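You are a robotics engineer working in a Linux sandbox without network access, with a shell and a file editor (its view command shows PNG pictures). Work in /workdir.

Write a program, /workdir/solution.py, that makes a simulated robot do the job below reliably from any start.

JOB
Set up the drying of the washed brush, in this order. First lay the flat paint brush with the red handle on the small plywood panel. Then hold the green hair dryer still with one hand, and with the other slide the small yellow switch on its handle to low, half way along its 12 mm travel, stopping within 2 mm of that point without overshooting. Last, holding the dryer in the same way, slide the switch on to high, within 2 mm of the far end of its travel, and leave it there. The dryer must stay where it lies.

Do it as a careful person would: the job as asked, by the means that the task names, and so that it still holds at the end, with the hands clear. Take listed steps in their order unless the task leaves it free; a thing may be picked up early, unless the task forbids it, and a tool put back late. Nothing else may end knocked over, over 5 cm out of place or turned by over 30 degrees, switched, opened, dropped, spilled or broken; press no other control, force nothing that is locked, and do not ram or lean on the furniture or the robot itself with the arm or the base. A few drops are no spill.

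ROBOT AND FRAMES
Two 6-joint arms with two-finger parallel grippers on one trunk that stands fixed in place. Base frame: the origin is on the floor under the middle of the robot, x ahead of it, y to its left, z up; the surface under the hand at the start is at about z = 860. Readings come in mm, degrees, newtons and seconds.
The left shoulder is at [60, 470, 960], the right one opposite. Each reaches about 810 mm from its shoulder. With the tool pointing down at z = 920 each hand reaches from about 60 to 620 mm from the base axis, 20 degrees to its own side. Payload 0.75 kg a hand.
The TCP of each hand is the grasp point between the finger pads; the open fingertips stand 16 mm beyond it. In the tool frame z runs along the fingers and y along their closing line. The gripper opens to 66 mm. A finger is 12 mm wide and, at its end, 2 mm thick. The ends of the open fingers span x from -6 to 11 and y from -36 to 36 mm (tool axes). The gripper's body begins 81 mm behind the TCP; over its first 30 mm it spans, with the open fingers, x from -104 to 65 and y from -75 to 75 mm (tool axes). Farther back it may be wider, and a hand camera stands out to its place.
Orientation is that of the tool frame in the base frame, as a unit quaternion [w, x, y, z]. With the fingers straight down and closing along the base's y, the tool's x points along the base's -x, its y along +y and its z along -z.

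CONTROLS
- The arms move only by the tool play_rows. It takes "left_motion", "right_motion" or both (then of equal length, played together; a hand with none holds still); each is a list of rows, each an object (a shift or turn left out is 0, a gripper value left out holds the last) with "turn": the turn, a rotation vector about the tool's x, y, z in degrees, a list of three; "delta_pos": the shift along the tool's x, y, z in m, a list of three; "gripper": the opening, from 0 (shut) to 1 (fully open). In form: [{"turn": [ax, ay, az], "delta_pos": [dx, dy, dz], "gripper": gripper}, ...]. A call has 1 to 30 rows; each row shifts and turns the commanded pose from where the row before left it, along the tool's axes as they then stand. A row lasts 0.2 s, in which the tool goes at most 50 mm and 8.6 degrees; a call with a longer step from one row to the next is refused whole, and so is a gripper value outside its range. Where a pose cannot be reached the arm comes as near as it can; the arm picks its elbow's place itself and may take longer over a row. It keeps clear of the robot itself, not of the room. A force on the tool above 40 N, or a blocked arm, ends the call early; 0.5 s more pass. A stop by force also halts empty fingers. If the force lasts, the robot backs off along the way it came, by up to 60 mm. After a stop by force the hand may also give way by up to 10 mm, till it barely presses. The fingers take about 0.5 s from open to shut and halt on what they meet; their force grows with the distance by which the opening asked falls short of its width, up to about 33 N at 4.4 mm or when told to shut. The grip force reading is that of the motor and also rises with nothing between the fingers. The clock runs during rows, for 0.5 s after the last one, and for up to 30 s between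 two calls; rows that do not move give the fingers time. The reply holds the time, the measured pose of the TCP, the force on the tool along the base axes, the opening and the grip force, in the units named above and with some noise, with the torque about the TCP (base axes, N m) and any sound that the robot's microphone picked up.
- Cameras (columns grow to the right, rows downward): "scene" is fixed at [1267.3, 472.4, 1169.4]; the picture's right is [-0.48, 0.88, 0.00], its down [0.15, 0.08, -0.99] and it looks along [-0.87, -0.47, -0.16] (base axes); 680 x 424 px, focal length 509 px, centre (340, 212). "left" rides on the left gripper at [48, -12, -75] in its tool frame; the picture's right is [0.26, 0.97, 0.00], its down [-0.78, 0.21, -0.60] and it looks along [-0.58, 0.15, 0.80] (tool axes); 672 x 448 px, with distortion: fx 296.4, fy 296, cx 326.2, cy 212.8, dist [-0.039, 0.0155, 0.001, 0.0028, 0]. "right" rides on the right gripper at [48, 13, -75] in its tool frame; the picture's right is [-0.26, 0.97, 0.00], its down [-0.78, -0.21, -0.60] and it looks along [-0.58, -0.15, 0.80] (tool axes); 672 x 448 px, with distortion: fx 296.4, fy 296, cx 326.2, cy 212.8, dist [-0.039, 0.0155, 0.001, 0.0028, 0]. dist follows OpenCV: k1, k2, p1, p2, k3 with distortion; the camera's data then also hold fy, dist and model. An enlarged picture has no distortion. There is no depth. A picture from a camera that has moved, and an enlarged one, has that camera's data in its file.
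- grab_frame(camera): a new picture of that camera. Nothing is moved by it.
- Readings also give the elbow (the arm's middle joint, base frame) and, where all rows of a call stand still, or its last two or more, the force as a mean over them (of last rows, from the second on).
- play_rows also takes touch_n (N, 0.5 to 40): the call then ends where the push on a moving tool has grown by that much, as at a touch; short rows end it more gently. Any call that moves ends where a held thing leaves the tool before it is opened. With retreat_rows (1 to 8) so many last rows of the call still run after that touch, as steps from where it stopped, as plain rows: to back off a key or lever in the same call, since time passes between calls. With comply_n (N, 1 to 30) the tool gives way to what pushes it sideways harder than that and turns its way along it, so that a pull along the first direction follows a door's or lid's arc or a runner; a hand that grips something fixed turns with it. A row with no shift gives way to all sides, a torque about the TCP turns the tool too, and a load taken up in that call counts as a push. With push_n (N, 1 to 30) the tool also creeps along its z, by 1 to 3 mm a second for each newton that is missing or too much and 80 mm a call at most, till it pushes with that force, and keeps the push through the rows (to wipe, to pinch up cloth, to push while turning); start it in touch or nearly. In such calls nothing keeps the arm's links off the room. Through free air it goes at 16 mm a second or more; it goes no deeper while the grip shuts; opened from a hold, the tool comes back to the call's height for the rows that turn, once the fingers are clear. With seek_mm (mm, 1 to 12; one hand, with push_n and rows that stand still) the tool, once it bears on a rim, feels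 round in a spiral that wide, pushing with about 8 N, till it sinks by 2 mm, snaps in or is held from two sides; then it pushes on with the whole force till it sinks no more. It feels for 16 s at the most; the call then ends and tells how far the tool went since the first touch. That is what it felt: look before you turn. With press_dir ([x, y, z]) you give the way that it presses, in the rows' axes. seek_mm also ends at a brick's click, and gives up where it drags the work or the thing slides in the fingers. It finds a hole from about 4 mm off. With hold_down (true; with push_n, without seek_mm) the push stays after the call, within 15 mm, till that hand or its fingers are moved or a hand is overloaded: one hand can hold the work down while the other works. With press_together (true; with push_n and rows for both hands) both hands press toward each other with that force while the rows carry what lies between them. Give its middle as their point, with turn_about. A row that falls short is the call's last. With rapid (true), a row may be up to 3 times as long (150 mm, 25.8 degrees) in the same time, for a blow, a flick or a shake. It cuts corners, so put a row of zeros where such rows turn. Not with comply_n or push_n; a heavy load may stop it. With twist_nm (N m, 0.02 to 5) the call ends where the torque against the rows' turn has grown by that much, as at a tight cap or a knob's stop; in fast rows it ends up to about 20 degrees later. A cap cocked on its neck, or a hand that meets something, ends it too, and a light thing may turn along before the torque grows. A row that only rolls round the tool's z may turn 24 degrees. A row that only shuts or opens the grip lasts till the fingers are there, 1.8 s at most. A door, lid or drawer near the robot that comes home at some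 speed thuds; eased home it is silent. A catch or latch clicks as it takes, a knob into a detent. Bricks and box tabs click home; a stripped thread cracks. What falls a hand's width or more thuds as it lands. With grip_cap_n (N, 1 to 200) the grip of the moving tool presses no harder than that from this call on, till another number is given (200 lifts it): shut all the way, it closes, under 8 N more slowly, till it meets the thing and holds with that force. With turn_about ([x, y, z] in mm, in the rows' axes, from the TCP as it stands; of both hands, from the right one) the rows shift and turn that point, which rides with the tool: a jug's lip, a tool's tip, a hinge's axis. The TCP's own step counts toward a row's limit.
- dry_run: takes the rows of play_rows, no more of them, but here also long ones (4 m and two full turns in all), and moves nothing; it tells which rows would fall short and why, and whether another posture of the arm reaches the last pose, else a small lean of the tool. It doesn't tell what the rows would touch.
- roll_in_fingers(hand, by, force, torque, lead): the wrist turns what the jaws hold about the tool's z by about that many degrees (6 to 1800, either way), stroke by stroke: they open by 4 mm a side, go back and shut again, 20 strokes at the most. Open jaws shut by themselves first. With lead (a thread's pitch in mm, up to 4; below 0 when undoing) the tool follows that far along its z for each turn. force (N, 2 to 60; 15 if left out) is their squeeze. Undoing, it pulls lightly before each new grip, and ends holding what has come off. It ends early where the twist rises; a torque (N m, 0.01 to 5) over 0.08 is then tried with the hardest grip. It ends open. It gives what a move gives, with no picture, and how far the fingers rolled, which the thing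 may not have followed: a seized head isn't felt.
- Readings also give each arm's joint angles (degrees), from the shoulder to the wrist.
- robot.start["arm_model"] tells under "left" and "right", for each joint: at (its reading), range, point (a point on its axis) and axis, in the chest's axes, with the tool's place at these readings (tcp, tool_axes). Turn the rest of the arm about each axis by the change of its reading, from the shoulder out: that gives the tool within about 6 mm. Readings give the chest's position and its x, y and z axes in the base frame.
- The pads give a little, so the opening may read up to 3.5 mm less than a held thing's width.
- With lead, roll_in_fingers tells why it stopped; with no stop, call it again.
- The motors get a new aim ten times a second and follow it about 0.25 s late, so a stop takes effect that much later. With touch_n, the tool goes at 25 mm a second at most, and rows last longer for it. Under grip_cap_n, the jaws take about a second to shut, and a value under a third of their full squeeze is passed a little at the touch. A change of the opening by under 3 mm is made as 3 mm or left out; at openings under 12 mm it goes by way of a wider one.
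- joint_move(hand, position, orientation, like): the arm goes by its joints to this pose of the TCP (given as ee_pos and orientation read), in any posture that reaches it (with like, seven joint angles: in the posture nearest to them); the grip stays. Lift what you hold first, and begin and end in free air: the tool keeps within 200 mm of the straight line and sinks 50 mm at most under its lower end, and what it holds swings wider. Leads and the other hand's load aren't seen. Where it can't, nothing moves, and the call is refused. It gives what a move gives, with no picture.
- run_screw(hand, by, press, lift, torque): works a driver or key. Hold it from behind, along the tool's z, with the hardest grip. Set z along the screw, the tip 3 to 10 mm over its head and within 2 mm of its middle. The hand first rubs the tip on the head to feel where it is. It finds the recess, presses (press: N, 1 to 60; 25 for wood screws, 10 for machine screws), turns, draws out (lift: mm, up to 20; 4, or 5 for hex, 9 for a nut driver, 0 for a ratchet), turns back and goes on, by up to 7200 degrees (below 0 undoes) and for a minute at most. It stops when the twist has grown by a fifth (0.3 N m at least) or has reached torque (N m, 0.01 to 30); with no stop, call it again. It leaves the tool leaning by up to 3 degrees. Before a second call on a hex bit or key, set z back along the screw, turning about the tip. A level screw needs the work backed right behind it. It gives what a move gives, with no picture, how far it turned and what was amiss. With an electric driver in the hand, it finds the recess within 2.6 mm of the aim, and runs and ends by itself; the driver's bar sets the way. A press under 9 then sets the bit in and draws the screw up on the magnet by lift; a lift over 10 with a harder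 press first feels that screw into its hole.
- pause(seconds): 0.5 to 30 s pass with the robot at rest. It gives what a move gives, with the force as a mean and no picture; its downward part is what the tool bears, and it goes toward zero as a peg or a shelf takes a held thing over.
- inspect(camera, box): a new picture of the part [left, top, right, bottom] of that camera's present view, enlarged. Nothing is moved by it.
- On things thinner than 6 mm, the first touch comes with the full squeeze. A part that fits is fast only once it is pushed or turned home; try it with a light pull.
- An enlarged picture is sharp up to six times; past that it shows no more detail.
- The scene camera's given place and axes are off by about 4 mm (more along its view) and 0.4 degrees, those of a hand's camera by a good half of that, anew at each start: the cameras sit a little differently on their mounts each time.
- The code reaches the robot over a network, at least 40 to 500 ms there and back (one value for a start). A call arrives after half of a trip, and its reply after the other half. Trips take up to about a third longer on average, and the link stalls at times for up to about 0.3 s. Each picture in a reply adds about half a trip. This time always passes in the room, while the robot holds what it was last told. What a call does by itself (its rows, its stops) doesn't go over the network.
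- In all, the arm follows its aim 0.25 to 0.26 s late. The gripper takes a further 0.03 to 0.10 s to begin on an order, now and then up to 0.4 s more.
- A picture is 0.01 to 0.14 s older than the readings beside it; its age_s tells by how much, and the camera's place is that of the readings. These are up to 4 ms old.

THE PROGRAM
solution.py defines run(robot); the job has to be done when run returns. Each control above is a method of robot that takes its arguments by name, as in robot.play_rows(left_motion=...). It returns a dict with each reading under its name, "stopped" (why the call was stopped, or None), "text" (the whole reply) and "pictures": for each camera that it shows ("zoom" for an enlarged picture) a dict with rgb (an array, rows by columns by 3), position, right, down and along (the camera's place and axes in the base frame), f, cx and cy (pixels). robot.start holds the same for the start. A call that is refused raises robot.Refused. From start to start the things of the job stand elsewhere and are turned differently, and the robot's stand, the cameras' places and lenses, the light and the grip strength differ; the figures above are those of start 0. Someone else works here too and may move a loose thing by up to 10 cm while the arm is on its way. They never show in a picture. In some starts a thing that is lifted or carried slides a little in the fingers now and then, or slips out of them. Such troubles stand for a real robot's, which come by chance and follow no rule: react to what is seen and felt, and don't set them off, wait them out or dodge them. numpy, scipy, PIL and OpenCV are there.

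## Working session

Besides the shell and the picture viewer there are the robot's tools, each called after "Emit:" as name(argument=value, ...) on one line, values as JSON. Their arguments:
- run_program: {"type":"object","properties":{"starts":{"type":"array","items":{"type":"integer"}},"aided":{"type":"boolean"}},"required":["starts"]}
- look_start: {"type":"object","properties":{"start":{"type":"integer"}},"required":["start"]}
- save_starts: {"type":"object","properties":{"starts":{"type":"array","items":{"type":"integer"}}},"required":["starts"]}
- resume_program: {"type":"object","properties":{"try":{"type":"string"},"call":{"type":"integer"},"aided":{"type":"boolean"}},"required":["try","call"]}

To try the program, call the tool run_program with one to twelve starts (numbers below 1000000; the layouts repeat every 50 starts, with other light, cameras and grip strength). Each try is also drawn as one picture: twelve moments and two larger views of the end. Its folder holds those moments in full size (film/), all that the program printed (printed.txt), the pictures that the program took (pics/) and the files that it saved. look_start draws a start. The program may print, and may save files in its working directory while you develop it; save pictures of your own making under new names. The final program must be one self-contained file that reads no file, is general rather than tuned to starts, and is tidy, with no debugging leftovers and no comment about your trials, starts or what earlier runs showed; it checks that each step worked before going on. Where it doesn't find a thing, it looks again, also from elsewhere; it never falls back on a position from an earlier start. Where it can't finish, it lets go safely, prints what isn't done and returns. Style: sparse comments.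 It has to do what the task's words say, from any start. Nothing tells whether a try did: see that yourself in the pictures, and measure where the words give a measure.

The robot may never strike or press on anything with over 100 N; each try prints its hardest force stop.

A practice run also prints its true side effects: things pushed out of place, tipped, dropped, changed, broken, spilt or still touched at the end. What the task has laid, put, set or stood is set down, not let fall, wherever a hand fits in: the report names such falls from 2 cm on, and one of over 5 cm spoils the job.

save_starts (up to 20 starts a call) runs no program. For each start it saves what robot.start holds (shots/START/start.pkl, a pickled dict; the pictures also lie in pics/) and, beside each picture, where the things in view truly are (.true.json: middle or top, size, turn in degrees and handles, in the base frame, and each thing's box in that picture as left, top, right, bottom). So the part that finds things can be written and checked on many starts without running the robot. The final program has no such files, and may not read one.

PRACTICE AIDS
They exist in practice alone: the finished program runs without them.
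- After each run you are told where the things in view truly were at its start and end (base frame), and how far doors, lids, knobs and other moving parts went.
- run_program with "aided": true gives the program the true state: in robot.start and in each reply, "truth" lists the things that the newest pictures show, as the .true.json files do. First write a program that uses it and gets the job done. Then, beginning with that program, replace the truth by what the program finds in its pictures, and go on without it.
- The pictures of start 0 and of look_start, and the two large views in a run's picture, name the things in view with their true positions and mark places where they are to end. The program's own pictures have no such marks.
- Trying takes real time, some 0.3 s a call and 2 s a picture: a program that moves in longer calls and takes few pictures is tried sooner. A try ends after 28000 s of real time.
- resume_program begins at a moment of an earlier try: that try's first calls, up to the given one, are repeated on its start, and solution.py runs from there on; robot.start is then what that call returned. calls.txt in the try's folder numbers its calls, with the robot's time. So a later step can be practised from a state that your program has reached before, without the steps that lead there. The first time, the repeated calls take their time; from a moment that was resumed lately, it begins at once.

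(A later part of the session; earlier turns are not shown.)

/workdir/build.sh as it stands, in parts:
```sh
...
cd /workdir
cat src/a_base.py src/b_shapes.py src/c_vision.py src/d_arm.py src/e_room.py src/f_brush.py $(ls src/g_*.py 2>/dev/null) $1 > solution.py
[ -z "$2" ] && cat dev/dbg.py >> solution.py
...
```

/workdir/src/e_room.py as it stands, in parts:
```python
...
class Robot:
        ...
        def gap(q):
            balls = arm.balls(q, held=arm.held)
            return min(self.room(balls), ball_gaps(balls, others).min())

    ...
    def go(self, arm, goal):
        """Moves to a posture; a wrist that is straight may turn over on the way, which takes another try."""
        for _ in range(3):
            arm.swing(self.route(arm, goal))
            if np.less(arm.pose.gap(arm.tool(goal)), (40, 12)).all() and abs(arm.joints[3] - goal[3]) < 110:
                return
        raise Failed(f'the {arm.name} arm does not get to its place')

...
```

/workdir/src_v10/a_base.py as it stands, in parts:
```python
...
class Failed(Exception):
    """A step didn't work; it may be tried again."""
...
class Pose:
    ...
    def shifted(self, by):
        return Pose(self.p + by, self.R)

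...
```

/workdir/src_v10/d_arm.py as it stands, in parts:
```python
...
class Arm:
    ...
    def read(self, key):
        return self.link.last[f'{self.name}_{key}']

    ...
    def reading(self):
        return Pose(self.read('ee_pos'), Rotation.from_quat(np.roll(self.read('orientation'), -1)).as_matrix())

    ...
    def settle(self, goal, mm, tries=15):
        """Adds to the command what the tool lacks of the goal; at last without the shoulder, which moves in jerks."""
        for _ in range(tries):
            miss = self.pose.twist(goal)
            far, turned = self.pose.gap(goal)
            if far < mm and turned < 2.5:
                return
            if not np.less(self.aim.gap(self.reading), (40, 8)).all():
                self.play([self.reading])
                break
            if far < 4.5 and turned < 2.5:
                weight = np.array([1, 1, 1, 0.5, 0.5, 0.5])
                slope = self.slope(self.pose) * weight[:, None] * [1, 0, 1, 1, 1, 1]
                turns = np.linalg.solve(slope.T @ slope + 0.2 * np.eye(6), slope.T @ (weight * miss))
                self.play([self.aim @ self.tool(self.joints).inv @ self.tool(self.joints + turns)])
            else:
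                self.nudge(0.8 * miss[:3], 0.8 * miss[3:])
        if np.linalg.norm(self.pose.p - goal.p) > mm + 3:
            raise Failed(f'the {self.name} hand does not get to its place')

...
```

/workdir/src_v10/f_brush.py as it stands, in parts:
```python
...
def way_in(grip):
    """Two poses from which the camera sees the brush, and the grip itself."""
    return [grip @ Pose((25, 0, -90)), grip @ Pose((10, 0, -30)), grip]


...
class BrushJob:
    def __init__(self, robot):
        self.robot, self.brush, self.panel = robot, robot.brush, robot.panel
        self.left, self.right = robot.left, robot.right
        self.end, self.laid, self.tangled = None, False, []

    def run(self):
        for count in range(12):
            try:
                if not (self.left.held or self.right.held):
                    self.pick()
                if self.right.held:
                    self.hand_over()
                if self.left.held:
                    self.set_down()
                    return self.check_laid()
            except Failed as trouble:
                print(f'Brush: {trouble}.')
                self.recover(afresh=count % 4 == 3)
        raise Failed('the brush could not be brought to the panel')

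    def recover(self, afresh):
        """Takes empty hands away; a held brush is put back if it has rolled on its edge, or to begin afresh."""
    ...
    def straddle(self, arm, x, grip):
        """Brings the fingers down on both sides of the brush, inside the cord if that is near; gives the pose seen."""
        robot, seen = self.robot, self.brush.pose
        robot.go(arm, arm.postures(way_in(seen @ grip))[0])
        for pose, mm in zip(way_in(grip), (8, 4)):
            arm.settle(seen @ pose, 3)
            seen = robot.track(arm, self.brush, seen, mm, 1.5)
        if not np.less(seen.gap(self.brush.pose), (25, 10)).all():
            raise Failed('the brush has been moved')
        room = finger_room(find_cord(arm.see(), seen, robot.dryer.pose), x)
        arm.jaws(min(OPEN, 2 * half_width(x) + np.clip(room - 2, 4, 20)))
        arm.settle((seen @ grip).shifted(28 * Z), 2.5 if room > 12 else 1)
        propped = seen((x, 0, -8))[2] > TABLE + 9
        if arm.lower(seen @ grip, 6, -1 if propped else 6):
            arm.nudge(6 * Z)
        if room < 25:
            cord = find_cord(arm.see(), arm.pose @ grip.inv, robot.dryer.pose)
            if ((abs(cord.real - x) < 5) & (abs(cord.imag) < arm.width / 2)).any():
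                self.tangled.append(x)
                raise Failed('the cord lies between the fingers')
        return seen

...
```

```bash
cd /workdir && cat src/g_switch.py src/h_main.py; cat dev/dbg.py
```

```text
# ---------------------------------------------------------------- the switch

CATCH, LOW, HIGH = 3.5, 6.0, 12.0
TIP_HEIGHT, RUN_UP, ASTRIDE, GRIP_STEP = 3.0, 4.0, 44.0, 3.1


class Hold:
    """A way to hold the dryer: the tool in its frame, and the width that the fingers pinch (0 if they press down, shut)."""

    def __init__(self, cost, tool, width):
        self.cost, self.tool, self.width, self.opening = cost, tool, width, width and OPEN

    def way_in(self, dryer):
        pose = dryer @ self.tool
        if self.width:
            return [pose.back(90), pose.back(40), pose]
        return [pose.back(60).shifted(45 * Z), pose.shifted(40 * Z), pose]


def holds(arm, dryer):
    for facing, lean, roll in itertools.product((0, 180), range(-20, 71, 10), range(-45, 46, 15)):
        R = rot(X, roll) @ rot(Y, -lean) @ rot(Z, facing) @ DOWN
        yield Hold(abs(lean - 30) / 40 + abs(roll) / 40 + facing / 180, Pose((-106, BARREL_Y, BARREL_Z) - R @ (3.7, 0, 5), R), 54)
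    for facing, lean, roll in itertools.product((90, -90), range(10, 61, 10), (-16, -8, 0, 8, 16)):
        R = rot(Y, roll) @ rot(X, lean) @ rot(Z, facing) @ DOWN
        yield Hold(1 + abs(lean - 35) / 40 + abs(roll) / 15, Pose((0, -70, BARREL_Z) - R @ (3.7, 0, 6), R), 38)
    for cost, top in press_points(arm, dryer):
        for aside, lean, facing in itertools.product((-50, -25, 0, 25, 50), (20, 35, 50, 60, 68, 74, 79), range(0, 360, 90)):
            R = rot(Z, heading(top - arm.shoulder) + aside) @ rot(Y, -lean) @ rot(Z, facing) @ DOWN
            low = min(fingers(0, 0)[0][2] @ R.T, key=lambda point: point[2])
            tip = np.r_[(R @ (3.7, 0, 16))[:2], low[2]]
            blind = facing == 180 and lean > 60
            yield Hold(7 + cost + lean / 50 + (facing > 0) + 6 * blind, dryer.inv @ Pose(top - tip, R), 0)


def press_points(arm, dryer):
    """Places on top of the dryer; a press costs more where it rocks the dryer or bears on the barrel's flank."""
    firm = (-110, -30) if dryer.R[2, 0] > 0.07 else (-20, 25)
    flank = unit(dryer.R[:, 1] * [1, 1, 0]) * np.sign(dryer.inv(arm.shoulder)[1] - BARREL_Y)
    for x, off in [(x, 0) for x in (26, 10, -12, -35, -60, -85, -118)] + [(26, 0.3), (-120, 0.35)]:
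        radius = np.interp(x, *np.transpose(BARREL[::-1]))
        rocks = np.clip(max(firm[0] - x, x - firm[1]) / 5, 0, 6)
        yield rocks + 8 * off, dryer((x, BARREL_Y, BARREL_Z)) + radius * unit(Z + off * flank)
    yield 1, dryer((0, -76, 0))


class Push:
    """A way to stand astride the switch, so that the finger behind it pushes as the grip closes while the arm rests."""

    def __init__(self, facing, yaw, pitch, aside):
        R = rot(Z, yaw) @ rot(X, pitch) @ rot(Y, aside) @ rot(Z, facing) @ DOWN
        self.side, self.opening, self.narrowest = -np.sign(R[1, 1]), ASTRIDE, 15 + abs(yaw) / 6
        finger = np.vstack([fingers(0, d, d)[int(self.side < 0)][2] for d in range(8)])
        height = finger @ R[2] - min(finger @ R[2])
        low = finger[height < 3.5] @ R.T
        self.lead = np.array([low[:, 0].mean(), low[:, 1].max(), low[:, 2].min()]) @ R
        stroke = -self.side * R[:, 1]
        at = (0, SWITCH_BACK, TIP_HEIGHT) - RUN_UP * stroke - 4 * stroke * [1, 0, 1]
        self.tool = Pose(at - R @ self.tip(ASTRIDE), R)
        points = self.tool(np.vstack([cloud for d in range(0, 64, 6) for _, _, cloud in fingers(ASTRIDE, d, d)]))
        radius = np.interp(points[:, 0], *np.transpose(BARREL[::-1]))
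        self.gap = min(np.hypot(points[:, 1] - BARREL_Y, points[:, 2] - BARREL_Z) - radius)
        steep = unit(self.tool((48, 0, -75)))[2]
        self.cost = (yaw / 16) ** 2 + pitch / 5 + (aside / 30) ** 2 + max(0, 0.7 - steep) * 8 + max(0, 8 - self.gap) / 2

    def tip(self, width):
        return self.lead + self.side * width / 2 * Y

    def way_in(self, dryer):
        return [(dryer @ self.tool).back(mm) for mm in (95, 40, 0)]


PUSHES = [push for push in itertools.starmap(Push, itertools.product(
    (0, 180), range(-24, 25, 8), (0, 5, 10), range(-56, 57, 8))) if push.gap > 3]


class SwitchJob:
    def __init__(self, robot):
        self.robot, self.dryer = robot, robot.dryer
        self.holder = self.slider = self.hold = self.push = self.seen = None
        self.slide, self.width, self.low, self.high = 0.0, ASTRIDE, None, None
        self.failed, self.flank = [], []

    def run(self):
        for _ in range(6):
            try:
                self.plan()
                self.take_hold()
                self.reach_switch()
                if self.low is None:
                    self.set_low()
                self.set_high()
                return
            except Failed as trouble:
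                print(f'Switch: {trouble}.')
                if self.holder:
                    self.failed.append(self.push if self.slider.width < OPEN - 5 else self.hold)
            finally:
                self.let_go()
        raise Failed('the switch could not be set')

    def let_go(self):
        if self.holder:
            for arm, width in ((self.slider, ASTRIDE - 4), (self.holder, self.hold.opening)):
                attempt(lambda: self.robot.withdraw(arm, width))
                attempt(lambda: self.robot.park(arm))
                arm.jaws(OPEN)
        self.holder = self.slider = None

    def plan(self):
        """Looks at the dryer with both hands, so that they agree on its place, and shares out the work."""
        robot, dryer = self.robot, self.dryer
        robot.spot(dryer)
        robot.survey(dryer, 300, robot.right, robot.left)
        options = [option for arm in (robot.left, robot.right) for option in self.pairs(arm)]
        if not options:
            raise Failed('the two hands cannot both reach the dryer')
        _, self.holder, self.hold, self.push = min(options, key=lambda option: option[0])
        self.slider = self.holder.other

    def feasible(self, arm, ways):
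        """The ways that an arm can take, best first, with their costs and the arm's balls along them."""
        options = []
        for way in ways:
            postures = arm.postures(way.way_in(self.dryer.pose))
            if postures:
                balls = [arm.balls(q, way.opening) for q in postures]
                gap = min(self.robot.room(each, ('dryer',)) for each in balls)
                if gap > 5:
                    restless = isinstance(way, Push) * max(0, 42 - postures[-1][2]) / 4
                    again = sum(np.less(way.tool.gap(other.tool), (20, 20)).all() for other in self.failed)
                    cost = way.cost + max(map(arm.strain, postures)) + max(0, 20 - gap) / 5 + restless + 2 * again
                    options.append((cost, way, balls))
        return sorted(options, key=lambda option: option[0])

    def pairs(self, holder):
        pushes = self.feasible(holder.other, PUSHES)[:150]
        if pushes:
            swept = np.vstack([np.vstack(balls) for _, _, balls in pushes])
            for cost, hold, balls in self.feasible(holder, holds(holder, self.dryer.pose))[:150]:
                apart = ball_gaps(swept, balls[-1]).reshape(len(pushes), -1).min(1)
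                costs = cost + np.array([option[0] for option in pushes]) + np.maximum(0, 40 - apart) / 6 + 1e3 * (apart < 15)
                if costs.min() < 1e3:
                    yield costs.min(), holder, hold, pushes[costs.argmin()][1]

    def take_hold(self):
        robot, arm, hold = self.robot, self.holder, self.hold
        robot.park(self.slider)
        seen = self.dryer.pose
        robot.go(arm, arm.postures(hold.way_in(seen))[0])
        seen = robot.track(arm, self.dryer, seen, 8, 2)
        arm.settle(hold.way_in(seen)[1], 3)
        seen = robot.track(arm, self.dryer, seen, 4, 1)
        if hold.width:
            arm.settle(seen @ hold.tool, 1.2)
            arm.jaws(0, 16)
            self.check_hold()
        else:
            arm.jaws(0)
            arm.settle(hold.way_in(seen)[1], 2)
            if not arm.lower(seen @ hold.tool, 7, 22):
                raise Failed('the fingers do not bear on the dryer')

    def check_hold(self):
        if abs(self.holder.width - self.hold.width) > 7:
            raise Failed('the fingers do not hold the dryer')

    def reach_switch(self):
        robot, arm, push = self.robot, self.slider, self.push
        self.seen = self.dryer.pose
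        self.grip(ASTRIDE)
        robot.go(arm, arm.postures(push.way_in(self.seen))[0])
        self.seen = robot.track(arm, self.dryer, self.seen, 8, 2)
        self.watch(7)
        arm.settle(push.way_in(self.seen)[1], 3)
        self.watch(4)

    def step_up(self, closer):
        """Sets the pushing fingertip a little behind the switch, lower than its top, with no push stored in the arm."""
        arm, push = self.slider, self.push
        self.grip(ASTRIDE - closer - (self.slide if self.low else 0))
        goal = push.tool.shifted((ASTRIDE - self.width) / 2 * Y)
        for back, mm in ((14, 2.5), (0, 1.8), (0, 1.5), (0, 1.5)):
            arm.settle((self.seen @ goal).back(back), mm)
            self.watch(4)
            x, y, z = self.tip() - goal(push.tip(self.width))
            if abs(x) < 2.5 and abs(y) < 2.5 and z < 2:
                break
        else:
            raise Failed('the finger does not get behind the switch')
        forward = unit(self.seen.R[:, 1] * [1, 1, 0])
        stored = (arm.aim.p - arm.reading.p) @ forward
        if stored > 3:
            arm.nudge((2 - stored) * forward)
            self.watch(4)

    def watch(self, reach):
        """Measures the dryer's pose and the switch's travel in an enlarged picture."""
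        view = self.slider.see(self.seen(block((-26, 26), (-14, 34), (0,))))
        wide = self.width > ASTRIDE - 5
        prior = near(self.seen, 4, (1 if wide else 0.1, 1, 1))
        for astray in (0, 5, -5) if wide else (0,):
            fit = Fit(view, DRYER, self.seen @ Pose(astray * Y), prior, (reach, reach / 2), self.slide)
            fits = [Fit(view, DRYER, fit.pose, prior, (2, 1, 0.5), slide) for slide in (fit.slide, 0, 4, 8, 12)]
            fit = max(fits, key=lambda fit: fit.count.get('yellow', 0) + fit.count.get('plate', 0))
            plate = fit.shows('plate', 12, 0.5) or fit.shows('plate', 30, 0.35) or not wide
            if fit.shows('yellow', 12) and plate and -1 < fit.slide < HIGH + 2:
                shift = self.creep(view, fit)
                self.seen, self.slide = fit.pose @ Pose(shift * Y), fit.slide - shift
                return
        raise Failed('the switch is not in sight')

    def creep(self, view, fit):
        """While the fingers hide both ends of the switch's plate, the barrel's flank tells how far the dryer gives way."""
        x, y, _ = np.vstack([pair[0] for pair in fit.pairs]).T
        ends_show = ((abs(y - 7) > 18.9) & (abs(x) < 7.9)).sum() > 2
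        if ends_show:
            points = fit.pose.inv(np.vstack([part[1] for part in outline(view, DRYER, fit.pose, fit.slide)]))
            self.flank = points[(points[:, 1] > 38) & (abs(points[:, 0]) > 20.5)]
        if not len(self.flank):
            return 0
        shifts, clear = flank_shifts(view, fit.pose, self.flank)
        if ends_show:
            self.flank = (self.flank + shifts[:, None] * Y)[clear]
        return 0 if ends_show or clear.sum() < 2 else np.median(shifts[clear])

    def tip(self):
        return self.seen.inv(self.slider.pose(self.push.tip(self.width)))

    def gap(self):
        return SWITCH_BACK + self.slide - self.tip()[1]

    def grip(self, width):
        if abs(width - self.slider.width) > 1.5:
            self.slider.jaws(width)
        self.width = width

    def push_to(self, least, lunge=0):
        """Closes the grip by its smallest steps, looking after each, till the switch is that far."""
        self.check_hold()
        start, step = self.seen, max(self.gap() + min(self.gap(), GRIP_STEP), GRIP_STEP)
        for _ in range(5 if lunge else 12):
            if self.slide > least or self.seen.gap(start)[0] > 8 or self.gap() < -5:
                break
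            if lunge:
                self.slider.nudge(lunge * self.seen.R[:, 1])
            if self.width - GRIP_STEP >= self.push.narrowest:
                self.grip(max(self.width - step, self.push.narrowest))
            elif not lunge:
                break
            step = GRIP_STEP
            self.watch(4)

    def let_rest(self):
        ahead = self.tip()[1] + self.width / 2 - self.push.tool(self.push.tip(0))[1]
        self.grip(max(ASTRIDE - 2 * max(ahead, 0), min(self.width + 7, ASTRIDE)))
        self.robot.link.call('pause', seconds=2.5)
        self.watch(4)

    def ease_to_low(self):
        """Eases off once the switch is over its catch, since the push stored in the arm would fling it past low."""
        for _ in range(3):
            self.push_to(LOW - 1.1 if self.slide > CATCH else CATCH + 0.2)
            if not CATCH < self.slide < LOW - 1.1:
                break
            self.grip(self.width + 7)
            self.watch(4)

    def set_low(self):
        for closer in (0, 1.5, 2.5, 1, 3):
            self.step_up(closer)
            self.ease_to_low()
            self.let_rest()
            if self.slide > LOW - 1.4:
                self.low = self.slide
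                print(f'The switch rests at {self.low:.1f} mm.')
                return
        raise Failed('the switch does not stay at low')

    def set_high(self):
        for least in (9, 10, 11):
            if self.slide < HIGH - 1.2:
                if self.tip()[2] > TIP_HEIGHT + 2 or least > 9:
                    self.step_up(0)
                self.push_to(least, 1.5)
                self.let_rest()
        self.grip(ASTRIDE - 4)
        self.slider.nudge(-30 * self.slider.pose.R[:, 2])
        self.watch(4)
        if self.slide < HIGH - 1.7:
            raise Failed('the switch does not stay at high')
        self.high = self.slide
        print(f'The switch rests at {self.high:.1f} mm.')


# ---------------------------------------------------------------- the job

def run(robot):
    robot = Robot(robot)
    brush, switch = BrushJob(robot), SwitchJob(robot)
    try:
        attempt(robot.look_round)
        brush.run()
        switch.run()
    except Failed as trouble:
        print(f'Stopped, as {trouble}.')
        brush.recover(afresh=True)
    steps = {'the brush on the panel': brush.laid, 'the switch to low': switch.low and abs(switch.low - LOW) <= 2,
             'the switch to high': switch.high}
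    undone = [step for step, done in steps.items() if not done]
    print(f'Not done: {", ".join(undone)}.' if undone else 'Done: the brush lies on the panel and the dryer runs on high.')
import pickle, time, re
np.set_printoptions(precision=1, suppress=True, linewidth=200)
LOG, TRUTH, BRIEF = [], {}, []
import builtins
_DBG = open('dbg.txt', 'w')
def print(*a, **k):
    builtins.print(*a, file=_DBG, flush=True)
    if not str(a[0]).startswith(' ') or 'stopped' in str(a[0]): BRIEF.append('c%d ' % NCALL[0] + ' '.join(map(str, a))[:200])
_call = Link.call
NCALL = [0]
def _logged(self, name, **kw):
    r = _call(self, name, **kw); NCALL[0] += 1
    TRUTH.update({t['name']: t for t in r.get('truth', [])})
    if r.get('stopped'): print('   [stopped]', NCALL[0], r['stopped'][:90])
    for k in r:
        if 'out of reach' in k: print('   [short stopped]', NCALL[0], k[:5], len(kw.get('left_motion') or kw.get('right_motion') or []), re.sub(r'\(1 is at the shoulder\)|row \d+: ', '', r[k])[:70])
    if 'sound' in r.get('text', '').lower() or 'heard' in r.get('text', '').lower(): print('   [sound]', NCALL[0], [l for l in r['text'].split('\n') if 'sound' in l.lower() or 'heard' in l.lower()])
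    if r.get('pictures'):
        pic = dict(list(r['pictures'].values())[0]); pic['jpg'] = cv2.imencode('.jpg', pic.pop('rgb'), [1, 97])[1]
        LOG.append(dict(cam=kw['camera'], zoom=name == 'inspect', pic=pic, state={k: v for k, v in self.last.items() if k not in ('pictures', 'text', 'truth', 'arm_model')}, truth=dict(TRUTH)))
    return r
Link.call = _logged
def true_poses(T):
    out={}
    if 'paint brush' in T: b=T['paint brush']; out['brush']=Pose(b['centre'],rot(Z,b['yaw']))
    if 'plywood painting panel' in T: b=T['plywood painting panel']; out['panel']=Pose(np.add(b['centre'],[0,0,9]),rot(Z,b['yaw']))
    if 'hair dryer' in T:
        b=T['hair dryer']; rock=0 if b['tilt']<=8 else math.sqrt(b['tilt']**2-7.8**2)
        R=rot(Z,b['yaw'])@rot(X,7.7)@rot(Y,-rock); out['dryer']=Pose(np.array(b['centre'])+R@[41.6,-13,16],R)
    return out
_init = Link.__init__
def _init2(self, robot):
    _init(self, robot); TRUTH.update({t['name']: t for t in robot.start.get('truth', [])})
Link.__init__ = _init2
def _draw(view, shape, fit):
    im = (255 * (np.clip(view.sharp, 0, 255) / 255.) ** 0.75).astype(np.uint8); im[view.hidden > 0] = im[view.hidden > 0] // 2 + np.array([0, 0, 60], np.uint8)
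    if fit:
        for c, P, n in outline(view, shape, fit.pose, fit.slide):
            for u in view.project(P): cv2.circle(im, tuple(int(k) for k in u * 8), 6, (255, 0, 255), -1, cv2.LINE_AA, 3)
    return im
NFIT = [0]
def _report(tag, name, view, shape, fit):
    NFIT[0] += 1
    cv2.imwrite('f%03d_%s_%s.jpg' % (NFIT[0], tag, name), _draw(view, shape, fit)[..., ::-1])
    t = true_poses(TRUTH).get(name)
    if fit is None: print('  f%03d c%d %s %s NONE' % (NFIT[0], NCALL[0], tag, name)); return
    if view.f > 500 and name == 'dryer' and tag == 'fit' and min(fit.share.get('yellow', 0), fit.share.get('plate', 0)) > 0.65: return
    print('  f%03d c%d %s %s' % (NFIT[0], NCALL[0], tag, name), fit.pose.p, '%.1f' % fit.pose.yaw, 'up', np.degrees(fit.pose.R[2, :2]), 'err', t and t.twist(fit.pose), {k: (v, round(fit.share[k], 2)) for k, v in fit.count.items()}, flush=True)
_find = Thing.find
INFIND = [0]
def _find2(self, view, *a):
    INFIND[0] = 1
    try: f = _find(self, view, *a)
    finally: INFIND[0] = 0
    _report('find', self.name, view, self.shape, f); return f
Thing.find = _find2
_fit = Fit.__init__
FITS = []
def _fit2(self, view, shape, *a, **k):
    _fit(self, view, shape, *a, **k)
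    name = 'brush' if shape is BRUSH else 'dryer' if shape is DRYER else 'panel' if shape is PANEL else None
    if name and not INFIND[0]: FITS.append((name, view, shape, self))
Fit.__init__ = _fit2
def _reporting(cls, name):
    f = getattr(cls, name)
    def g(self, *a, **k):
        FITS.clear(); r = None
        try:
            r = f(self, *a, **k); return r
        finally:
            pose = r or getattr(self, 'seen', None)
            if FITS: _report('fit', *max(FITS, key=lambda t: 1e4 * (t[3].pose is pose) + sum(t[3].count.values())))
    setattr(cls, name, g)
_reporting(Robot, 'track'); _reporting(SwitchJob, 'watch')
def _trace(cls, name, after=None):
    f = getattr(cls, name)
    def g(self, *a, **k):
        t = time.process_time(); c = NCALL[0]
        r = f(self, *a, **k)
        print(' %s c%d-%d %.1fs' % (name, c, NCALL[0], time.process_time() - t), after(self, r, *a, **k) if after else '', flush=True)
        return r
    setattr(cls, name, g)
_trace(Arm, 'settle', lambda s, r, goal, *a, **k: f'{s.name} miss {s.pose.twist(goal)} lag {s.aim.twist(s.reading)[:3]}')
_trace(Arm, 'lower', lambda s, r, *a, **k: f'{s.name} {r} tip {s.pose([3.7, 0, 16])} F {s.read("force")}')
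_trace(Arm, 'jaws', lambda s, r, *a, **k: f'{s.name} {a} w {s.width} F {s.read("grip_force")}')
_trace(Robot, 'learn', lambda s, r, arm, t, seen: f'{r} {arm.name} {t.name} L {s.left.offsets} R {s.right.offsets} up {np.degrees(t.pose.R[2, :2])} err {true_poses(TRUTH).get(t.name, Pose()).twist(t.pose)} lens {arm.lens.p} {arm.calibrated}')
_trace(Robot, 'go', lambda s, r, arm, q: f'{arm.name} {q} miss {arm.pose.twist(arm.tool(q))[:3]} w {arm.width}')
def _sw(s, r, *a):
    t = TRUTH.get('hair dryer switch', {}); d = TRUTH.get('hair dryer', {})
    return f"w {s.width:.1f}/{s.slider.width} tip {s.tip()} s {s.slide:.2f} true {t.get('now')} off {s.tip()[1] - s.slide:.1f} dryer {d.get('centre')} {d.get('yaw')} {d.get('tilt')}"
_trace(SwitchJob, 'watch', _sw)
_trace(SwitchJob, 'plan', lambda s, r: f'holder {s.holder.name} w {s.hold.width} cost {s.hold.cost:.1f} at {s.hold.tool.p} z {s.hold.tool.R[:, 2]} push {s.push.cost:.1f} x {s.push.tool.R[:, 0]} z {s.push.tool.R[:, 2]}')
_trace(SwitchJob, 'push_to', lambda s, r, *a: len(a) == 1 and BRIEF.append('(%.1f)' % s.slide))
_trace(SwitchJob, 'let_rest', lambda s, r, *a: BRIEF.append('s=%.1f/%s' % (s.slide, TRUTH.get('hair dryer switch', {}).get('now'))))
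_trace(SwitchJob, 'take_hold', lambda s, r: BRIEF.append('hold %s %d/%.0f' % (s.holder.name, s.hold.width, s.holder.width)))
_trace(BrushJob, 'check_laid', lambda s, r: BRIEF.append('laid c%d' % NCALL[0]))
_slides = slides
def slides(*a):
    r = _slides(*a); print('  slides', [(round(c, 1), x, m.p[:2].round(), round(m.yaw)) for c, x, m in r[:3]]); return r
_straddle = BrushJob.straddle
def straddle(self, arm, x, grip):
    print('  straddle', x, grip.R[:, 2]); r = _straddle(self, arm, x, grip); BRIEF.append('x%d/%.0f' % (x, arm.width)); return r
BrushJob.straddle = straddle
_trace(BrushJob, 'slide_clear', lambda s, r, *a: (BRIEF.append('slid' if r else 'NOSLIDE'), r))
_trace(BrushJob, 'take', lambda s, r, arm, end, seen: (BRIEF.append(f'{arm.name} {end}'), f'{arm.name} {end} in hand {arm.held.inv([3.7, 0, 16])}', 'true', arm.pose([3.7, 0, 16]) - true_poses(TRUTH).get('brush', Pose()).p))
_cord = find_cord
def find_cord(view, brush, dryer):
    C = _cord(view, brush, dryer); im = _draw(view, BRUSH, None); NFIT[0] += 1
    for u in view.project(brush(np.c_[C.real, C.imag, 0 * C.real][1:])): cv2.circle(im, tuple(int(k) for k in np.clip(u, -1e4, 1e4) * 8), 10, (0, 255, 0), -1, cv2.LINE_AA, 3)
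    cv2.imwrite('f%03d_cord.jpg' % NFIT[0], im[..., ::-1]); print('  f%03d cord gap %.1f' % (NFIT[0], brush_gaps(C).min()), {x: round(float(finger_room(C, x))) for x in PLACES})
    if brush_gaps(C).min() < 40: BRIEF.append('g%.0f' % brush_gaps(C).min())
    return C
_run = run
def run(robot):
    try: _run(robot)
    finally:
        pickle.dump(LOG, open('log.pkl', 'wb')); builtins.print(' | '.join(BRIEF))
```

```bash
cd /workdir && cat src/b_shapes.py src/c_vision.py
```

```text
# ---------------------------------------------------------------- shapes: lists of (colour, layer, convex points)

def rounded(a, b, r, n=5):
    t = np.linspace(0, np.pi / 2, n)
    return np.vstack([np.c_[sa * (a - r) + r * np.cos(t + k * np.pi / 2), sb * (b - r) + r * np.sin(t + k * np.pi / 2)]
                      for k, (sa, sb) in enumerate([(1, 1), (-1, 1), (-1, -1), (1, -1)])])


def block(xs, ys, zs):
    return np.array(list(itertools.product(xs, ys, zs)), float)


def slices(sections, axis):
    return np.vstack([np.insert(outline, axis, at, axis=1) for at, outline in sections])


# The dryer's frame lies on the handle's top, under the switch at off: y along the slide, x to the barrel's rear.
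BARREL_Y, BARREL_Z = 79.0, -16.0
BARREL = [(43.5, 34.8), (29.5, 38.9), (-2.4, 40), (-23.5, 39.2), (-73.4, 29.1), (-101.8, 25.9), (-126.5, 24.5)]
SWITCH_BACK = -6.5
DRYER_SLOPE = 7.9


def dryer_shape():
    t = np.linspace(0, 2 * np.pi, 48, endpoint=False)
    rings = [(x, np.c_[BARREL_Y + r * np.cos(t), BARREL_Z + r * np.sin(t)]) for x, r in BARREL]
    section = rounded(19.1, 15.9, 11.3)
    handle = [(y, section * k + [0, -15.9]) for y, k in ((50, 1), (-20, 1), (-81.5, 1), (-89.6, 0.835), (-93, 0.45))]
    knob = [(z, rounded(6.03 - i, 6.52 - i, 2.14 - i, 4)) for z, i in ((0.9, 2.1), (1.5, 0.62), (2.9, 0), (5.9, 0),
                                                                         (6.75, 0.16), (7.45, 0.62), (7.9, 1.3), (8.05, 2.1))]
    return [('yellow', 2, slices(knob, 2)), ('plate', 1, block((-8, 8), (-12, 26), (0, 0.8))),
            ('green', 0, slices(handle, 1))] + [('green', 3, slices(rings[a:b], 0)) for a, b in ((0, 5), (4, 6), (5, 7))]


HANDLE = [(-110.5, 2.4), (-108.3, 7), (-105.2, 10.3), (-100, 13.1), (-90.4, 14.6), (-80.7, 15.3), (-71, 15), (-61.3, 13.85),
          (-42, 10.8), (-29, 9.75), (-22.5, 10.6), (-13, 14.35), (-3.2, 18.9), (6.5, 21.8), (16.4, 23.8)]


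def half_width(x):
    return np.interp(x, *np.transpose(HANDLE), right=25.3)


def brush_gaps(places):
    """How far places, as x + iy in the brush's frame, lie outside its outline."""
    return np.maximum(abs(places.real) - 110, abs(places.imag) - half_width(places.real))


def brush_shape():
    cuts = [(x, rounded(w, min(w, 7.2), min(w, 6.5), 4)) for x, w in HANDLE]
    return [('red', 0, slices(cuts[a:b], 0)) for a, b in ((0, 9), (8, 10), (9, 11), (10, 12), (11, 15))] + [
        ('steel', 0, slices([(x, rounded(25.3, 8.3, 6)) for x in (17.5, 54)], 0)),
        ('bristle', 0, slices([(x, rounded(25.5, 7, 3)) for x in (54, 110.3)], 0))]


DRYER, BRUSH = dryer_shape(), brush_shape()
PANEL = [('wood', 0, block((-125, 125), (-100, 100), (-18, 0)))]


def fingers(width, length=25, start=0):
    """The two wedges of the gripper in the tool frame, from their tips back."""
    return [('finger', 0, np.array([[x, side * (width / 2 + y), 16 - d] for d in (start, length)
                                    for x in (8.7 + 0.18 * d, -1.2 - 0.35 * d) for y in (0.1 * d - 0.36, 1.25 + 0.53 * d)]))
            for side in (1, -1)]


# For keeping clear, things and arms are sets of balls: rows of x, y, z, radius.
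DRYER_BALLS = np.array([(x, BARREL_Y, BARREL_Z, r) for x, r in ((15, 43), (-15, 41), (-45, 36), (-72, 31), (-92, 29), (-110, 29))]
                       + [(0, y, BARREL_Z, 19) for y in range(-78, 50, 18)], float)
PANEL_BALLS = np.array([(x, y, -9, 25) for x in range(-105, 106, 35) for y in range(-80, 81, 40)], float)
BRUSH_BALLS = np.array([(x, 0, 0, 12) for x in range(-100, -10, 20)]
                       + [(x, y, 0, 12) for x in range(0, 110, 25) for y in (-15, 15)], float)
FINGER_BALLS = [(3.5, 1.5, 11, 6), (3, 5, -3, 9), (2, 9, -22, 14), (2, 15, -50, 22)]
HAND_BALLS = np.array([(0, y, -88, 24) for y in (-56, -28, 0, 28, 56)] + [
    (30, 0, -112, 26), (0, 0, -122, 38), (-52, 0, -130, 28), (-88, 0, -122, 28), (0, 0, -165, 38), (0, 0, -200, 40)], float)


def moved_balls(pose, balls):
    return np.c_[pose(balls[:, :3]), balls[:, 3]]


def ball_gaps(balls, others):
    return (np.linalg.norm(balls[:, None, :3] - others[:, :3], axis=2) - others[:, 3]).min(1) - balls[:, 3]


def box_gaps(balls, pose, low, high):
    local = pose.inv(balls[:, :3])
    return np.linalg.norm(local - np.clip(local, low, high), axis=1) - balls[:, 3]


# ---------------------------------------------------------------- pictures

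ROUGH = {'bristle': 0.8, 'red': 0.3, 'green': 0.2, 'wood': 0.4}  # mm by which an outline may stray from its shape


def ramp(value, low, high):
    return np.clip((value - low) / (high - low), 0, 1).astype(np.float32)


def white_of(rgb):
    """The colour of the table's paper: the bright pixels, less those as yellow as the panel."""
    pixels = cv2.blur(rgb, (5, 5))[::3, ::3].reshape(-1, 3).astype(float) + 1
    pixels = pixels[(np.log(pixels[:, 1] / pixels[:, 2]) < 0.3) & (pixels.max(1) < 250)]
    return np.median(pixels[pixels[:, 1] >= np.percentile(pixels[:, 1], 75)], axis=0)


class View:
    """A picture without distortion, with its camera and a map of how well each pixel fits each colour."""

    def __init__(self, picture, white, camera=None):
        rgb, self.f, self.centre = picture['rgb'], picture['f'], np.array([picture['cx'], picture['cy']])
        if 'dist' in picture:
            lens = np.array([[self.f, 0, picture['cx']], [0, picture['fy'], picture['cy']], [0, 0, 1]])
            plain = np.array([[self.f, 0, picture['cx']], [0, self.f, picture['cy']], [0, 0, 1]])
            maps = cv2.initUndistortRectifyMap(lens, np.float64(picture['dist']), None, plain, rgb.shape[1::-1], cv2.CV_32FC1)
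            rgb = cv2.remap(rgb, *maps, cv2.INTER_CUBIC, borderMode=cv2.BORDER_REPLICATE)
        axes = np.column_stack([picture['right'], picture['down'], picture['along']])
        self.camera = camera or Pose(picture['position'], Rotation.from_matrix(axes).as_matrix())
        self.size = np.array(rgb.shape[1::-1])
        self.sharp = cv2.GaussianBlur(rgb.astype(np.float32), (0, 0), 0.6)
        soft = cv2.GaussianBlur(rgb.astype(np.float32), (0, 0), 1.1) / white.astype(np.float32)
        r, g, b = cv2.split(np.log(soft + 0.03))
        self.light = soft[..., 1]
        green, lit = ramp(g - r, 0.01, 0.11), ramp(soft.max(2), 0.06, 0.12)
        red = ramp(r - g, 0.25, 0.65) * ramp(g - b, 0.45, 0.3)
        self.colour = {'green': green * lit, 'plate': 1 - green, 'yellow': ramp(g - b, 0.15, 0.55), 'red': red * lit,
                       'wood': ramp(g - b, 0.08, 0.28) * ramp(r - g, 0.04, 0.14) * lit * (1 - red),
                       'bristle': ramp(self.light, 0.5, 0.2), 'finger': ramp(self.light, 0.6, 0.3)}
        self.hidden = np.zeros(rgb.shape[:2], np.uint8)

    def project(self, points):
        local = self.camera.inv(points)
        return local[..., :2] / np.maximum(local[..., 2:], 1) * self.f + self.centre

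    def on_plane(self, uv, z):
        ray = self.camera.R @ np.r_[(uv - self.centre) / self.f, 1]
        return self.camera.p + ray * (z - self.camera.p[2]) / min(ray[2], -1e-3)

    def hull(self, points):
        points = points[self.camera.inv(points)[:, 2] > 8]
        if len(points) < 3:
            return points[:0], np.zeros((0, 2))
        uv = self.project(points)
        order = cv2.convexHull(uv.astype(np.float32), returnPoints=False)[:, 0]
        return points[order], uv[order]

    def paint(self, clouds, scale=1.0):
        mask = np.zeros((self.size[::-1] * scale).astype(int), np.uint8)
        for points in clouds:
            uv = self.hull(points)[1]
            if len(uv) > 2:
                cv2.fillConvexPoly(mask, np.clip(uv * scale * 8, -2e5, 2e5).astype(np.int32), 1, shift=3)
        return mask

    def hide(self, clouds, margin):
        self.hidden |= cv2.dilate(self.paint(clouds), np.ones((2 * margin + 1,) * 2, np.uint8))

    def hide_balls(self, balls):
        for (u, v), depth, r in zip(self.project(balls[:, :3]), self.camera.inv(balls[:, :3])[:, 2], balls[:, 3]):
            if depth > r + 10:
                cv2.circle(self.hidden, (int(u), int(v)), int(self.f * (r + 3) / depth), 1, -1)

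    def box(self, points, margin):
        uv = self.project(points)
        low, high = uv.min(0), uv.max(0)
        size = self.size * np.clip(max((high - low + 2 * margin) / self.size), 1 / 6, 1)
        corner = np.clip((low + high - size) / 2, 0, self.size - size)
        return [int(v) for v in (*corner, *(corner + size))]


def sample(image, uv):
    uv = uv.astype(np.float32)
    return cv2.remap(image, uv[..., 0], uv[..., 1], cv2.INTER_LINEAR, borderMode=cv2.BORDER_REPLICATE)


def within(polygon, uv):
    if len(polygon) < 3:
        return np.zeros(len(uv), bool)
    edge, rel = np.roll(polygon, -1, 0) - polygon, uv[:, None] - polygon
    return (edge[:, 0] * rel[..., 1] - edge[:, 1] * rel[..., 0] >= 0).all(1)


def placed(shape, pose, slide=0.0):
    return [pose(points + slide * Y * (colour == 'yellow')) for colour, _, points in shape]


def outline(view, shape, pose, slide):
    """Per part, the points of its outline that ought to show, and the outline's normals in the picture."""
    hulls = [view.hull(points) for points in placed(shape, pose, slide)]
    for k, ((colour, layer, _), (corners, uv)) in enumerate(zip(shape, hulls)):
        if colour not in view.colour or len(uv) < 3:
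            continue
        edge = np.roll(uv, -1, 0) - uv
        length = np.linalg.norm(edge, axis=1) + 1e-9
        ends = np.cumsum(length)
        at = np.arange(0, ends[-1], np.clip(ends[-1] / 80, 2, 8))
        i = np.searchsorted(ends, at, 'right')
        share = (1 - (ends[i] - at) / length[i])[:, None]
        depth = view.camera.inv(corners)[:, 2:]
        j = (i + 1) % len(uv)
        share = share * depth[i] / (share * depth[i] + (1 - share) * depth[j])
        points = corners[i] + share * (corners[j] - corners[i])
        normals = np.c_[edge[i, 1], -edge[i, 0]] / length[i, None]
        pixels = view.project(points)
        keep = ((pixels > 4) & (pixels < view.size - 5)).all(1)
        keep[keep] = view.hidden[tuple(pixels[keep].round().astype(int).T[::-1])] == 0
        for m, (_, other_layer, _) in enumerate(shape):
            if m != k and (other_layer >= layer or shape[m][0] == colour):
                keep[keep] = ~within(hulls[m][1], (pixels + 1.5 * normals)[keep])
        if keep.any():
            yield colour, points[keep], normals[keep]


def find_edges(view, colour, pixels, normals, reach, pitch):
    """How far along each normal the colour ends, and whether it does; it may fade over some eight steps of the pitch."""
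    steps = np.arange(-reach - 10 * pitch, reach + 10.01 * pitch, pitch)
    lines = pixels[:, None] + steps[:, None] * normals[:, None]
    total = np.cumsum(sample(view.colour[colour], lines), axis=1)
    fall = (2 * total[:, 8:-8] - total[:, :-16] - total[:, 16:]) / 8
    best = np.argmax(fall * (1 - 0.3 * (steps[8:-8] / (reach + 1)) ** 2), axis=1)
    rows = np.arange(len(pixels))[:, None]
    near = best[:, None] + 8 + np.arange(-3, 6)
    contrast = np.linalg.norm(np.gradient(sample(view.sharp, lines), axis=1), axis=2)[rows, near]
    weight = np.maximum(contrast - 0.7 * contrast.max(1, keepdims=True), 0) + 1e-9
    offset = (steps[near] * weight).sum(1) / weight.sum(1)
    covered = sample(view.hidden, (pixels + offset[:, None] * normals)[:, None])[:, 0]
    return offset, (fall[rows[:, 0], best] > 0.4) & (covered == 0)


class Fit:
    """Fits a shape's pose, and the slide of its switch, to the edges in a view."""

    def __init__(self, view, shape, pose, prior, reaches, slide=0.0):
        self.view, self.shape, self.pose, self.slide = view, shape, pose, slide
        for reach in reaches:
            self.match(reach)
            for _ in range(3):
                self.step(prior)
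        self.match(reaches[-1])

    def match(self, reach):
        view, self.pairs, hits = self.view, [], {}
        for colour, points, normals in outline(view, self.shape, self.pose, self.slide):
            pixels, per_mm = view.project(points), view.f / view.camera.inv(points)[:, 2].mean()
            pitch = np.clip(0.6 * per_mm, 0.5, 1.25) if colour == 'green' and per_mm < 4.5 else 0.5
            offset, found = find_edges(view, colour, pixels, normals, int(np.clip(reach * per_mm, 2, 90)), pitch)
            close = abs(offset) < 1.5 + 0.01 * math.sqrt(view.f * per_mm) + 0.15 * per_mm
            hits.setdefault(colour, []).extend(found & close)
            sliding = Y * (colour == 'yellow')
            own = self.pose.inv(points[found]) - self.slide * sliding
            spread = math.hypot(0.5, ROUGH.get(colour, 0.08) * per_mm, 0.15 * reach * per_mm)
            self.pairs.append((own, sliding, normals[found], (pixels + offset[:, None] * normals)[found], spread))
        self.count = {colour: int(np.sum(hit)) for colour, hit in hits.items()}
        self.share = {colour: float(np.mean(hit)) for colour, hit in hits.items()}

    def moved(self, x):
        return self.pose.twisted(x[:6]), self.slide + x[6]

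    def step(self, prior):
        def errors(x):
            pose, slide = self.moved(x)
            misses = [((self.view.project(pose(own + slide * sliding)) - seen) * normals).sum(1) / spread
                      for own, sliding, normals, seen, spread in self.pairs]
            return np.concatenate(misses + [prior(pose)])

        now = errors(np.zeros(7))
        slope = np.column_stack([(errors(0.01 * e) - now) / 0.01 for e in np.eye(7)])
        n = sum(len(pair[0]) for pair in self.pairs)
        weight = np.ones(len(now))
        weight[:n] = 0.3 / (1 + (now[:n] / 2) ** 2) ** 2
        normal = slope.T @ (slope * weight[:, None]) + np.eye(7) * 0.002
        self.pose, self.slide = self.moved(-np.linalg.solve(normal, slope.T @ (weight * now)))

    def shows(self, colour, count, share=0.6):
        return self.count.get(colour, 0) >= count and self.share[colour] >= share


class Thing:
    """A thing that lies on the table: its shape, main colour, height and slope, and how far it may rock to one side."""

    def __init__(self, name, shape, colour, height, slope=0.0, rock=0.0):
        self.name, self.shape, self.colour, self.height, self.slope, self.rock = name, shape, colour, height, slope, rock
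        corners = np.vstack([points for _, _, points in shape])
        self.middle = (corners.min(0) + corners.max(0)) / 2
        self.pose = self.mark = None

    def lying(self, x, y, yaw):
        return Pose((x, y, TABLE + self.height), rot(Z, yaw) @ rot(X, self.slope) @ rot(Y, -self.rock / 2))

    def resting(self, pose):
        return self.lying(*pose.p[:2], heading(pose.R[:, 1]) - 90)

    def prior(self, tilt, height):
        def errors(pose):
            off = to_vector(self.resting(pose).R.T @ pose.R)
            return [off[0] / tilt, off[1] / math.hypot(tilt, self.rock / 2), (pose.p[2] - TABLE - self.height) / height]
        return errors

    def guesses(self, view):
        """Rough poses, best first, from the overlap of the shape with patches of its colour."""
        mask = ((view.colour[self.colour] > 0.6) & (view.hidden == 0)).astype(np.uint8)
        mask = cv2.morphologyEx(mask, cv2.MORPH_OPEN, np.ones((3, 3), np.uint8))
        mask = cv2.morphologyEx(mask, cv2.MORPH_CLOSE, np.ones((9, 9), np.uint8))
        count, labels, stats, centres = cv2.connectedComponentsWithStats(cv2.dilate(mask, np.ones((7, 7), np.uint8)))
        clouds = [points[::max(1, len(points) // 50) | 1] for colour, _, points in self.shape if colour == self.colour]
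        middle = np.vstack(clouds).mean(0)
        spots = {k: view.on_plane(centres[k], self.lying(0, 0, 0)(middle)[2]) for k in range(1, count) if stats[k, 4] > 120}
        spots = {k: p for k, p in spots.items() if 120 < p[0] < 900 and abs(p[1]) < 850}
        mask = mask * np.isin(labels, list(spots))
        seen = cv2.resize(mask.astype(np.float32), None, fx=0.5, fy=0.5, interpolation=cv2.INTER_AREA)
        clear = view.hidden[::2, ::2] == 0

        def overlap(x):
            pose = self.lying(x[0], x[1], x[2])
            pose = pose.shifted(-(pose.R @ middle) * [1, 1, 0])
            drawn = (view.paint([pose(points) for points in clouds], 0.5) > 0) & clear
            both = seen[drawn].sum()
            return both / (seen.sum() + drawn.sum() - both + 1), pose

        def climb(x):
            best = overlap(x)
            for size in (24, 12, 6, 3):
                for _ in range(6):
                    steps = [sign * size * e for e in np.diag([1, 1, 0.7]) for sign in (1, -1)]
                    trial, step = max(((overlap(x + step), step) for step in steps), key=lambda t: t[0][0])
                    if trial[0] <= best[0]:
                        break
                    best, x = trial, x + step
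            return best

        found = sorted((climb(np.array([*spots[k][:2], yaw])) for k in sorted(spots, key=lambda k: -stats[k, 4])[:2]
                        for yaw in range(0, 360, 45)), key=lambda f: -f[0])
        if spots and self.pose:
            found.insert(0, climb(np.array([*self.pose(middle)[:2], self.pose.yaw])))
        least = max([0.2] + [0.7 * score for score, _ in found])
        found = [pose for score, pose in found if score > least]
        return [pose for i, pose in enumerate(found) if not any(np.less(pose.gap(other), 15).all() for other in found[:i])][:5]

    def find(self, view, tilt, height):
        fits = [Fit(view, self.shape, pose, self.prior(tilt, height), (12, 8, 5, 3, 2)) for pose in self.guesses(view)]
        fits = [fit for fit in fits if fit.shows(self.colour, 25, 0.45)]
        return max(fits, key=lambda fit: sum(fit.count.values()), default=None)


def near(pose, mm, degrees):
    return lambda other: np.r_[(other.p - pose.p) / mm, to_vector(pose.R.T @ other.R) / degrees]


def flank_shifts(view, dryer, points):
    """How far along the slide the sharpest edge lies from each point in the dryer's frame, and whether nothing hides it."""
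    steps = np.arange(-3, 3, 0.05)
    lines = view.project(dryer(points[:, None] + steps[:, None] * Y))
    contrast = np.linalg.norm(np.gradient(sample(view.sharp, lines), axis=1), axis=2)
    weight = np.maximum(contrast - 0.7 * contrast.max(1, keepdims=True), 0) + 1e-9
    clear = ~sample(view.hidden, lines).any(1) & ((lines > 0) & (lines < view.size)).all((1, 2))
    return weight @ steps / weight.sum(1), clear


BENDS = np.array(list(itertools.product(np.sinh(np.linspace(-2.5, 2.5, 21)) / 28, repeat=2)))  # radians a step, near and far


def find_cord(view, brush, dryer):
    """Follows the thin dark line round the brush, also where it doesn't show; gives it as x + iy in the brush's frame."""
    x, y = np.meshgrid(np.arange(-300, 301.0), np.arange(-300, 301.0))
    uv, grid = view.project(brush(np.dstack([x, y, 0 * x]))), x + 1j * y
    covered = (sample(view.hidden | view.paint(placed(DRYER, dryer)), uv) > 0) | ((uv < 0) | (uv > view.size)).any(2)
    light = sample(view.sharp[..., 0], uv) + 4
    light = np.where(covered, 0, light / np.percentile(light[~covered], 80)).astype(np.float32)

    def shows(places, ways):
        lines = (places + aside * ways for aside in (0, 6j, -6j))
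        middle, left, right = (sample(light, np.dstack([line.real, line.imag]) + 300) for line in lines)
        return ramp(np.minimum(left, right) - 1.3 * middle, 0.05, 0.3) - 2 * ramp(middle, 0.35, 0.55)

    def follow(place, way):
        line, total = [place], [0]
        for _ in range(80):
            ways = way * np.exp(1j * np.cumsum(np.repeat(BENDS, (6, 14), axis=1), axis=1))
            places = line[-1] + 4 * np.cumsum(ways, axis=1)
            scores = shows(places, ways)
            best = np.argmax(scores @ 0.93 ** np.arange(20) - 4 * abs(BENDS).sum(1))
            way = ways[best, 0]
            line.append(places[best, 0])
            total.append(total[-1] + scores[best, 0] - 0.05)
        return np.array(line[:np.flatnonzero(np.array(total) > max(total) - 0.6)[-1] + 1]), max(total)

    cord, ways = np.array([1000j]), np.exp(1j * np.radians(np.arange(0, 180, 10)))
    for _ in range(4):
        starts = np.r_[0, grid[::2, ::2][((light > 0) & (light < 0.36) & (abs(brush_gaps(grid) - 75) < 65))[::2, ::2]]]
        scores = np.array([shows(starts[:, None] + np.arange(-12, 13, 3) * way, way).mean(1) for way in ways])
        way, k = np.unravel_index(scores.argmax(), scores.shape)
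        if scores[way, k] < 0.7:
            break
        lines, totals = zip(*(follow(starts[k], sign * ways[way]) for sign in (1, -1)))
        cv2.polylines(light, [np.int32(np.c_[line.real, line.imag] + 300) for line in lines], False, 0, 12)
        if sum(totals) > 10:
            cord = np.concatenate([cord, *lines])
    return cord
```

```bash
cd /workdir && python3 - <<'E'
import re
def sub(path, a, b):
    s = open(path).read(); assert s.count(a) == 1, (path, a, s.count(a)); open(path, 'w').write(s.replace(a, b))
sub('src/d_arm.py', """            if not np.less(self.aim.gap(self.reading), (40, 8)).all():
""", """            sag = np.clip(self.aim.p[2] - self.reading.p[2], 0, 30)
            if not np.less(self.aim.gap(self.reading.shifted(sag * Z)), (40, 10)).all():
""")
sub('src/e_room.py', "(40, 12)).all() and abs", "(60, 12)).all() and abs")
sub('src/f_brush.py', """        self.end, self.laid, self.tangled = None, False, []
""", """        self.end, self.laid, self.tangled = None, False, []
        self.leeway = 8  # mm by which a look from afar is taken to be off; more after a failure
""")
sub('src/f_brush.py', """                self.recover(afresh=count % 4 == 3)
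""", """                self.leeway = min(self.leeway + 3, 17)
                self.recover(afresh=count % 4 == 3)
""")
sub('src/f_brush.py', """zip(way_in(grip), (8, 4)):""", """zip(way_in(grip), (self.leeway, 4)):""")
sub('src/f_brush.py', """        if not np.less(seen.gap(self.brush.pose), (25, 10)).all():
            raise Failed('the brush has been moved')
""", """        if not np.less(seen.gap(self.brush.pose), (3.5 * self.leeway, 1.3 * self.leeway)).all():
            raise Failed('the brush is not where it was seen from afar')
""")
E
./build.sh src/h_main.py && python3 -c "import solution"; ls runs | tail -5
```

```text
1658 solution.py
052_start47
052_start48
052_start49
053_start46
053_start47
```

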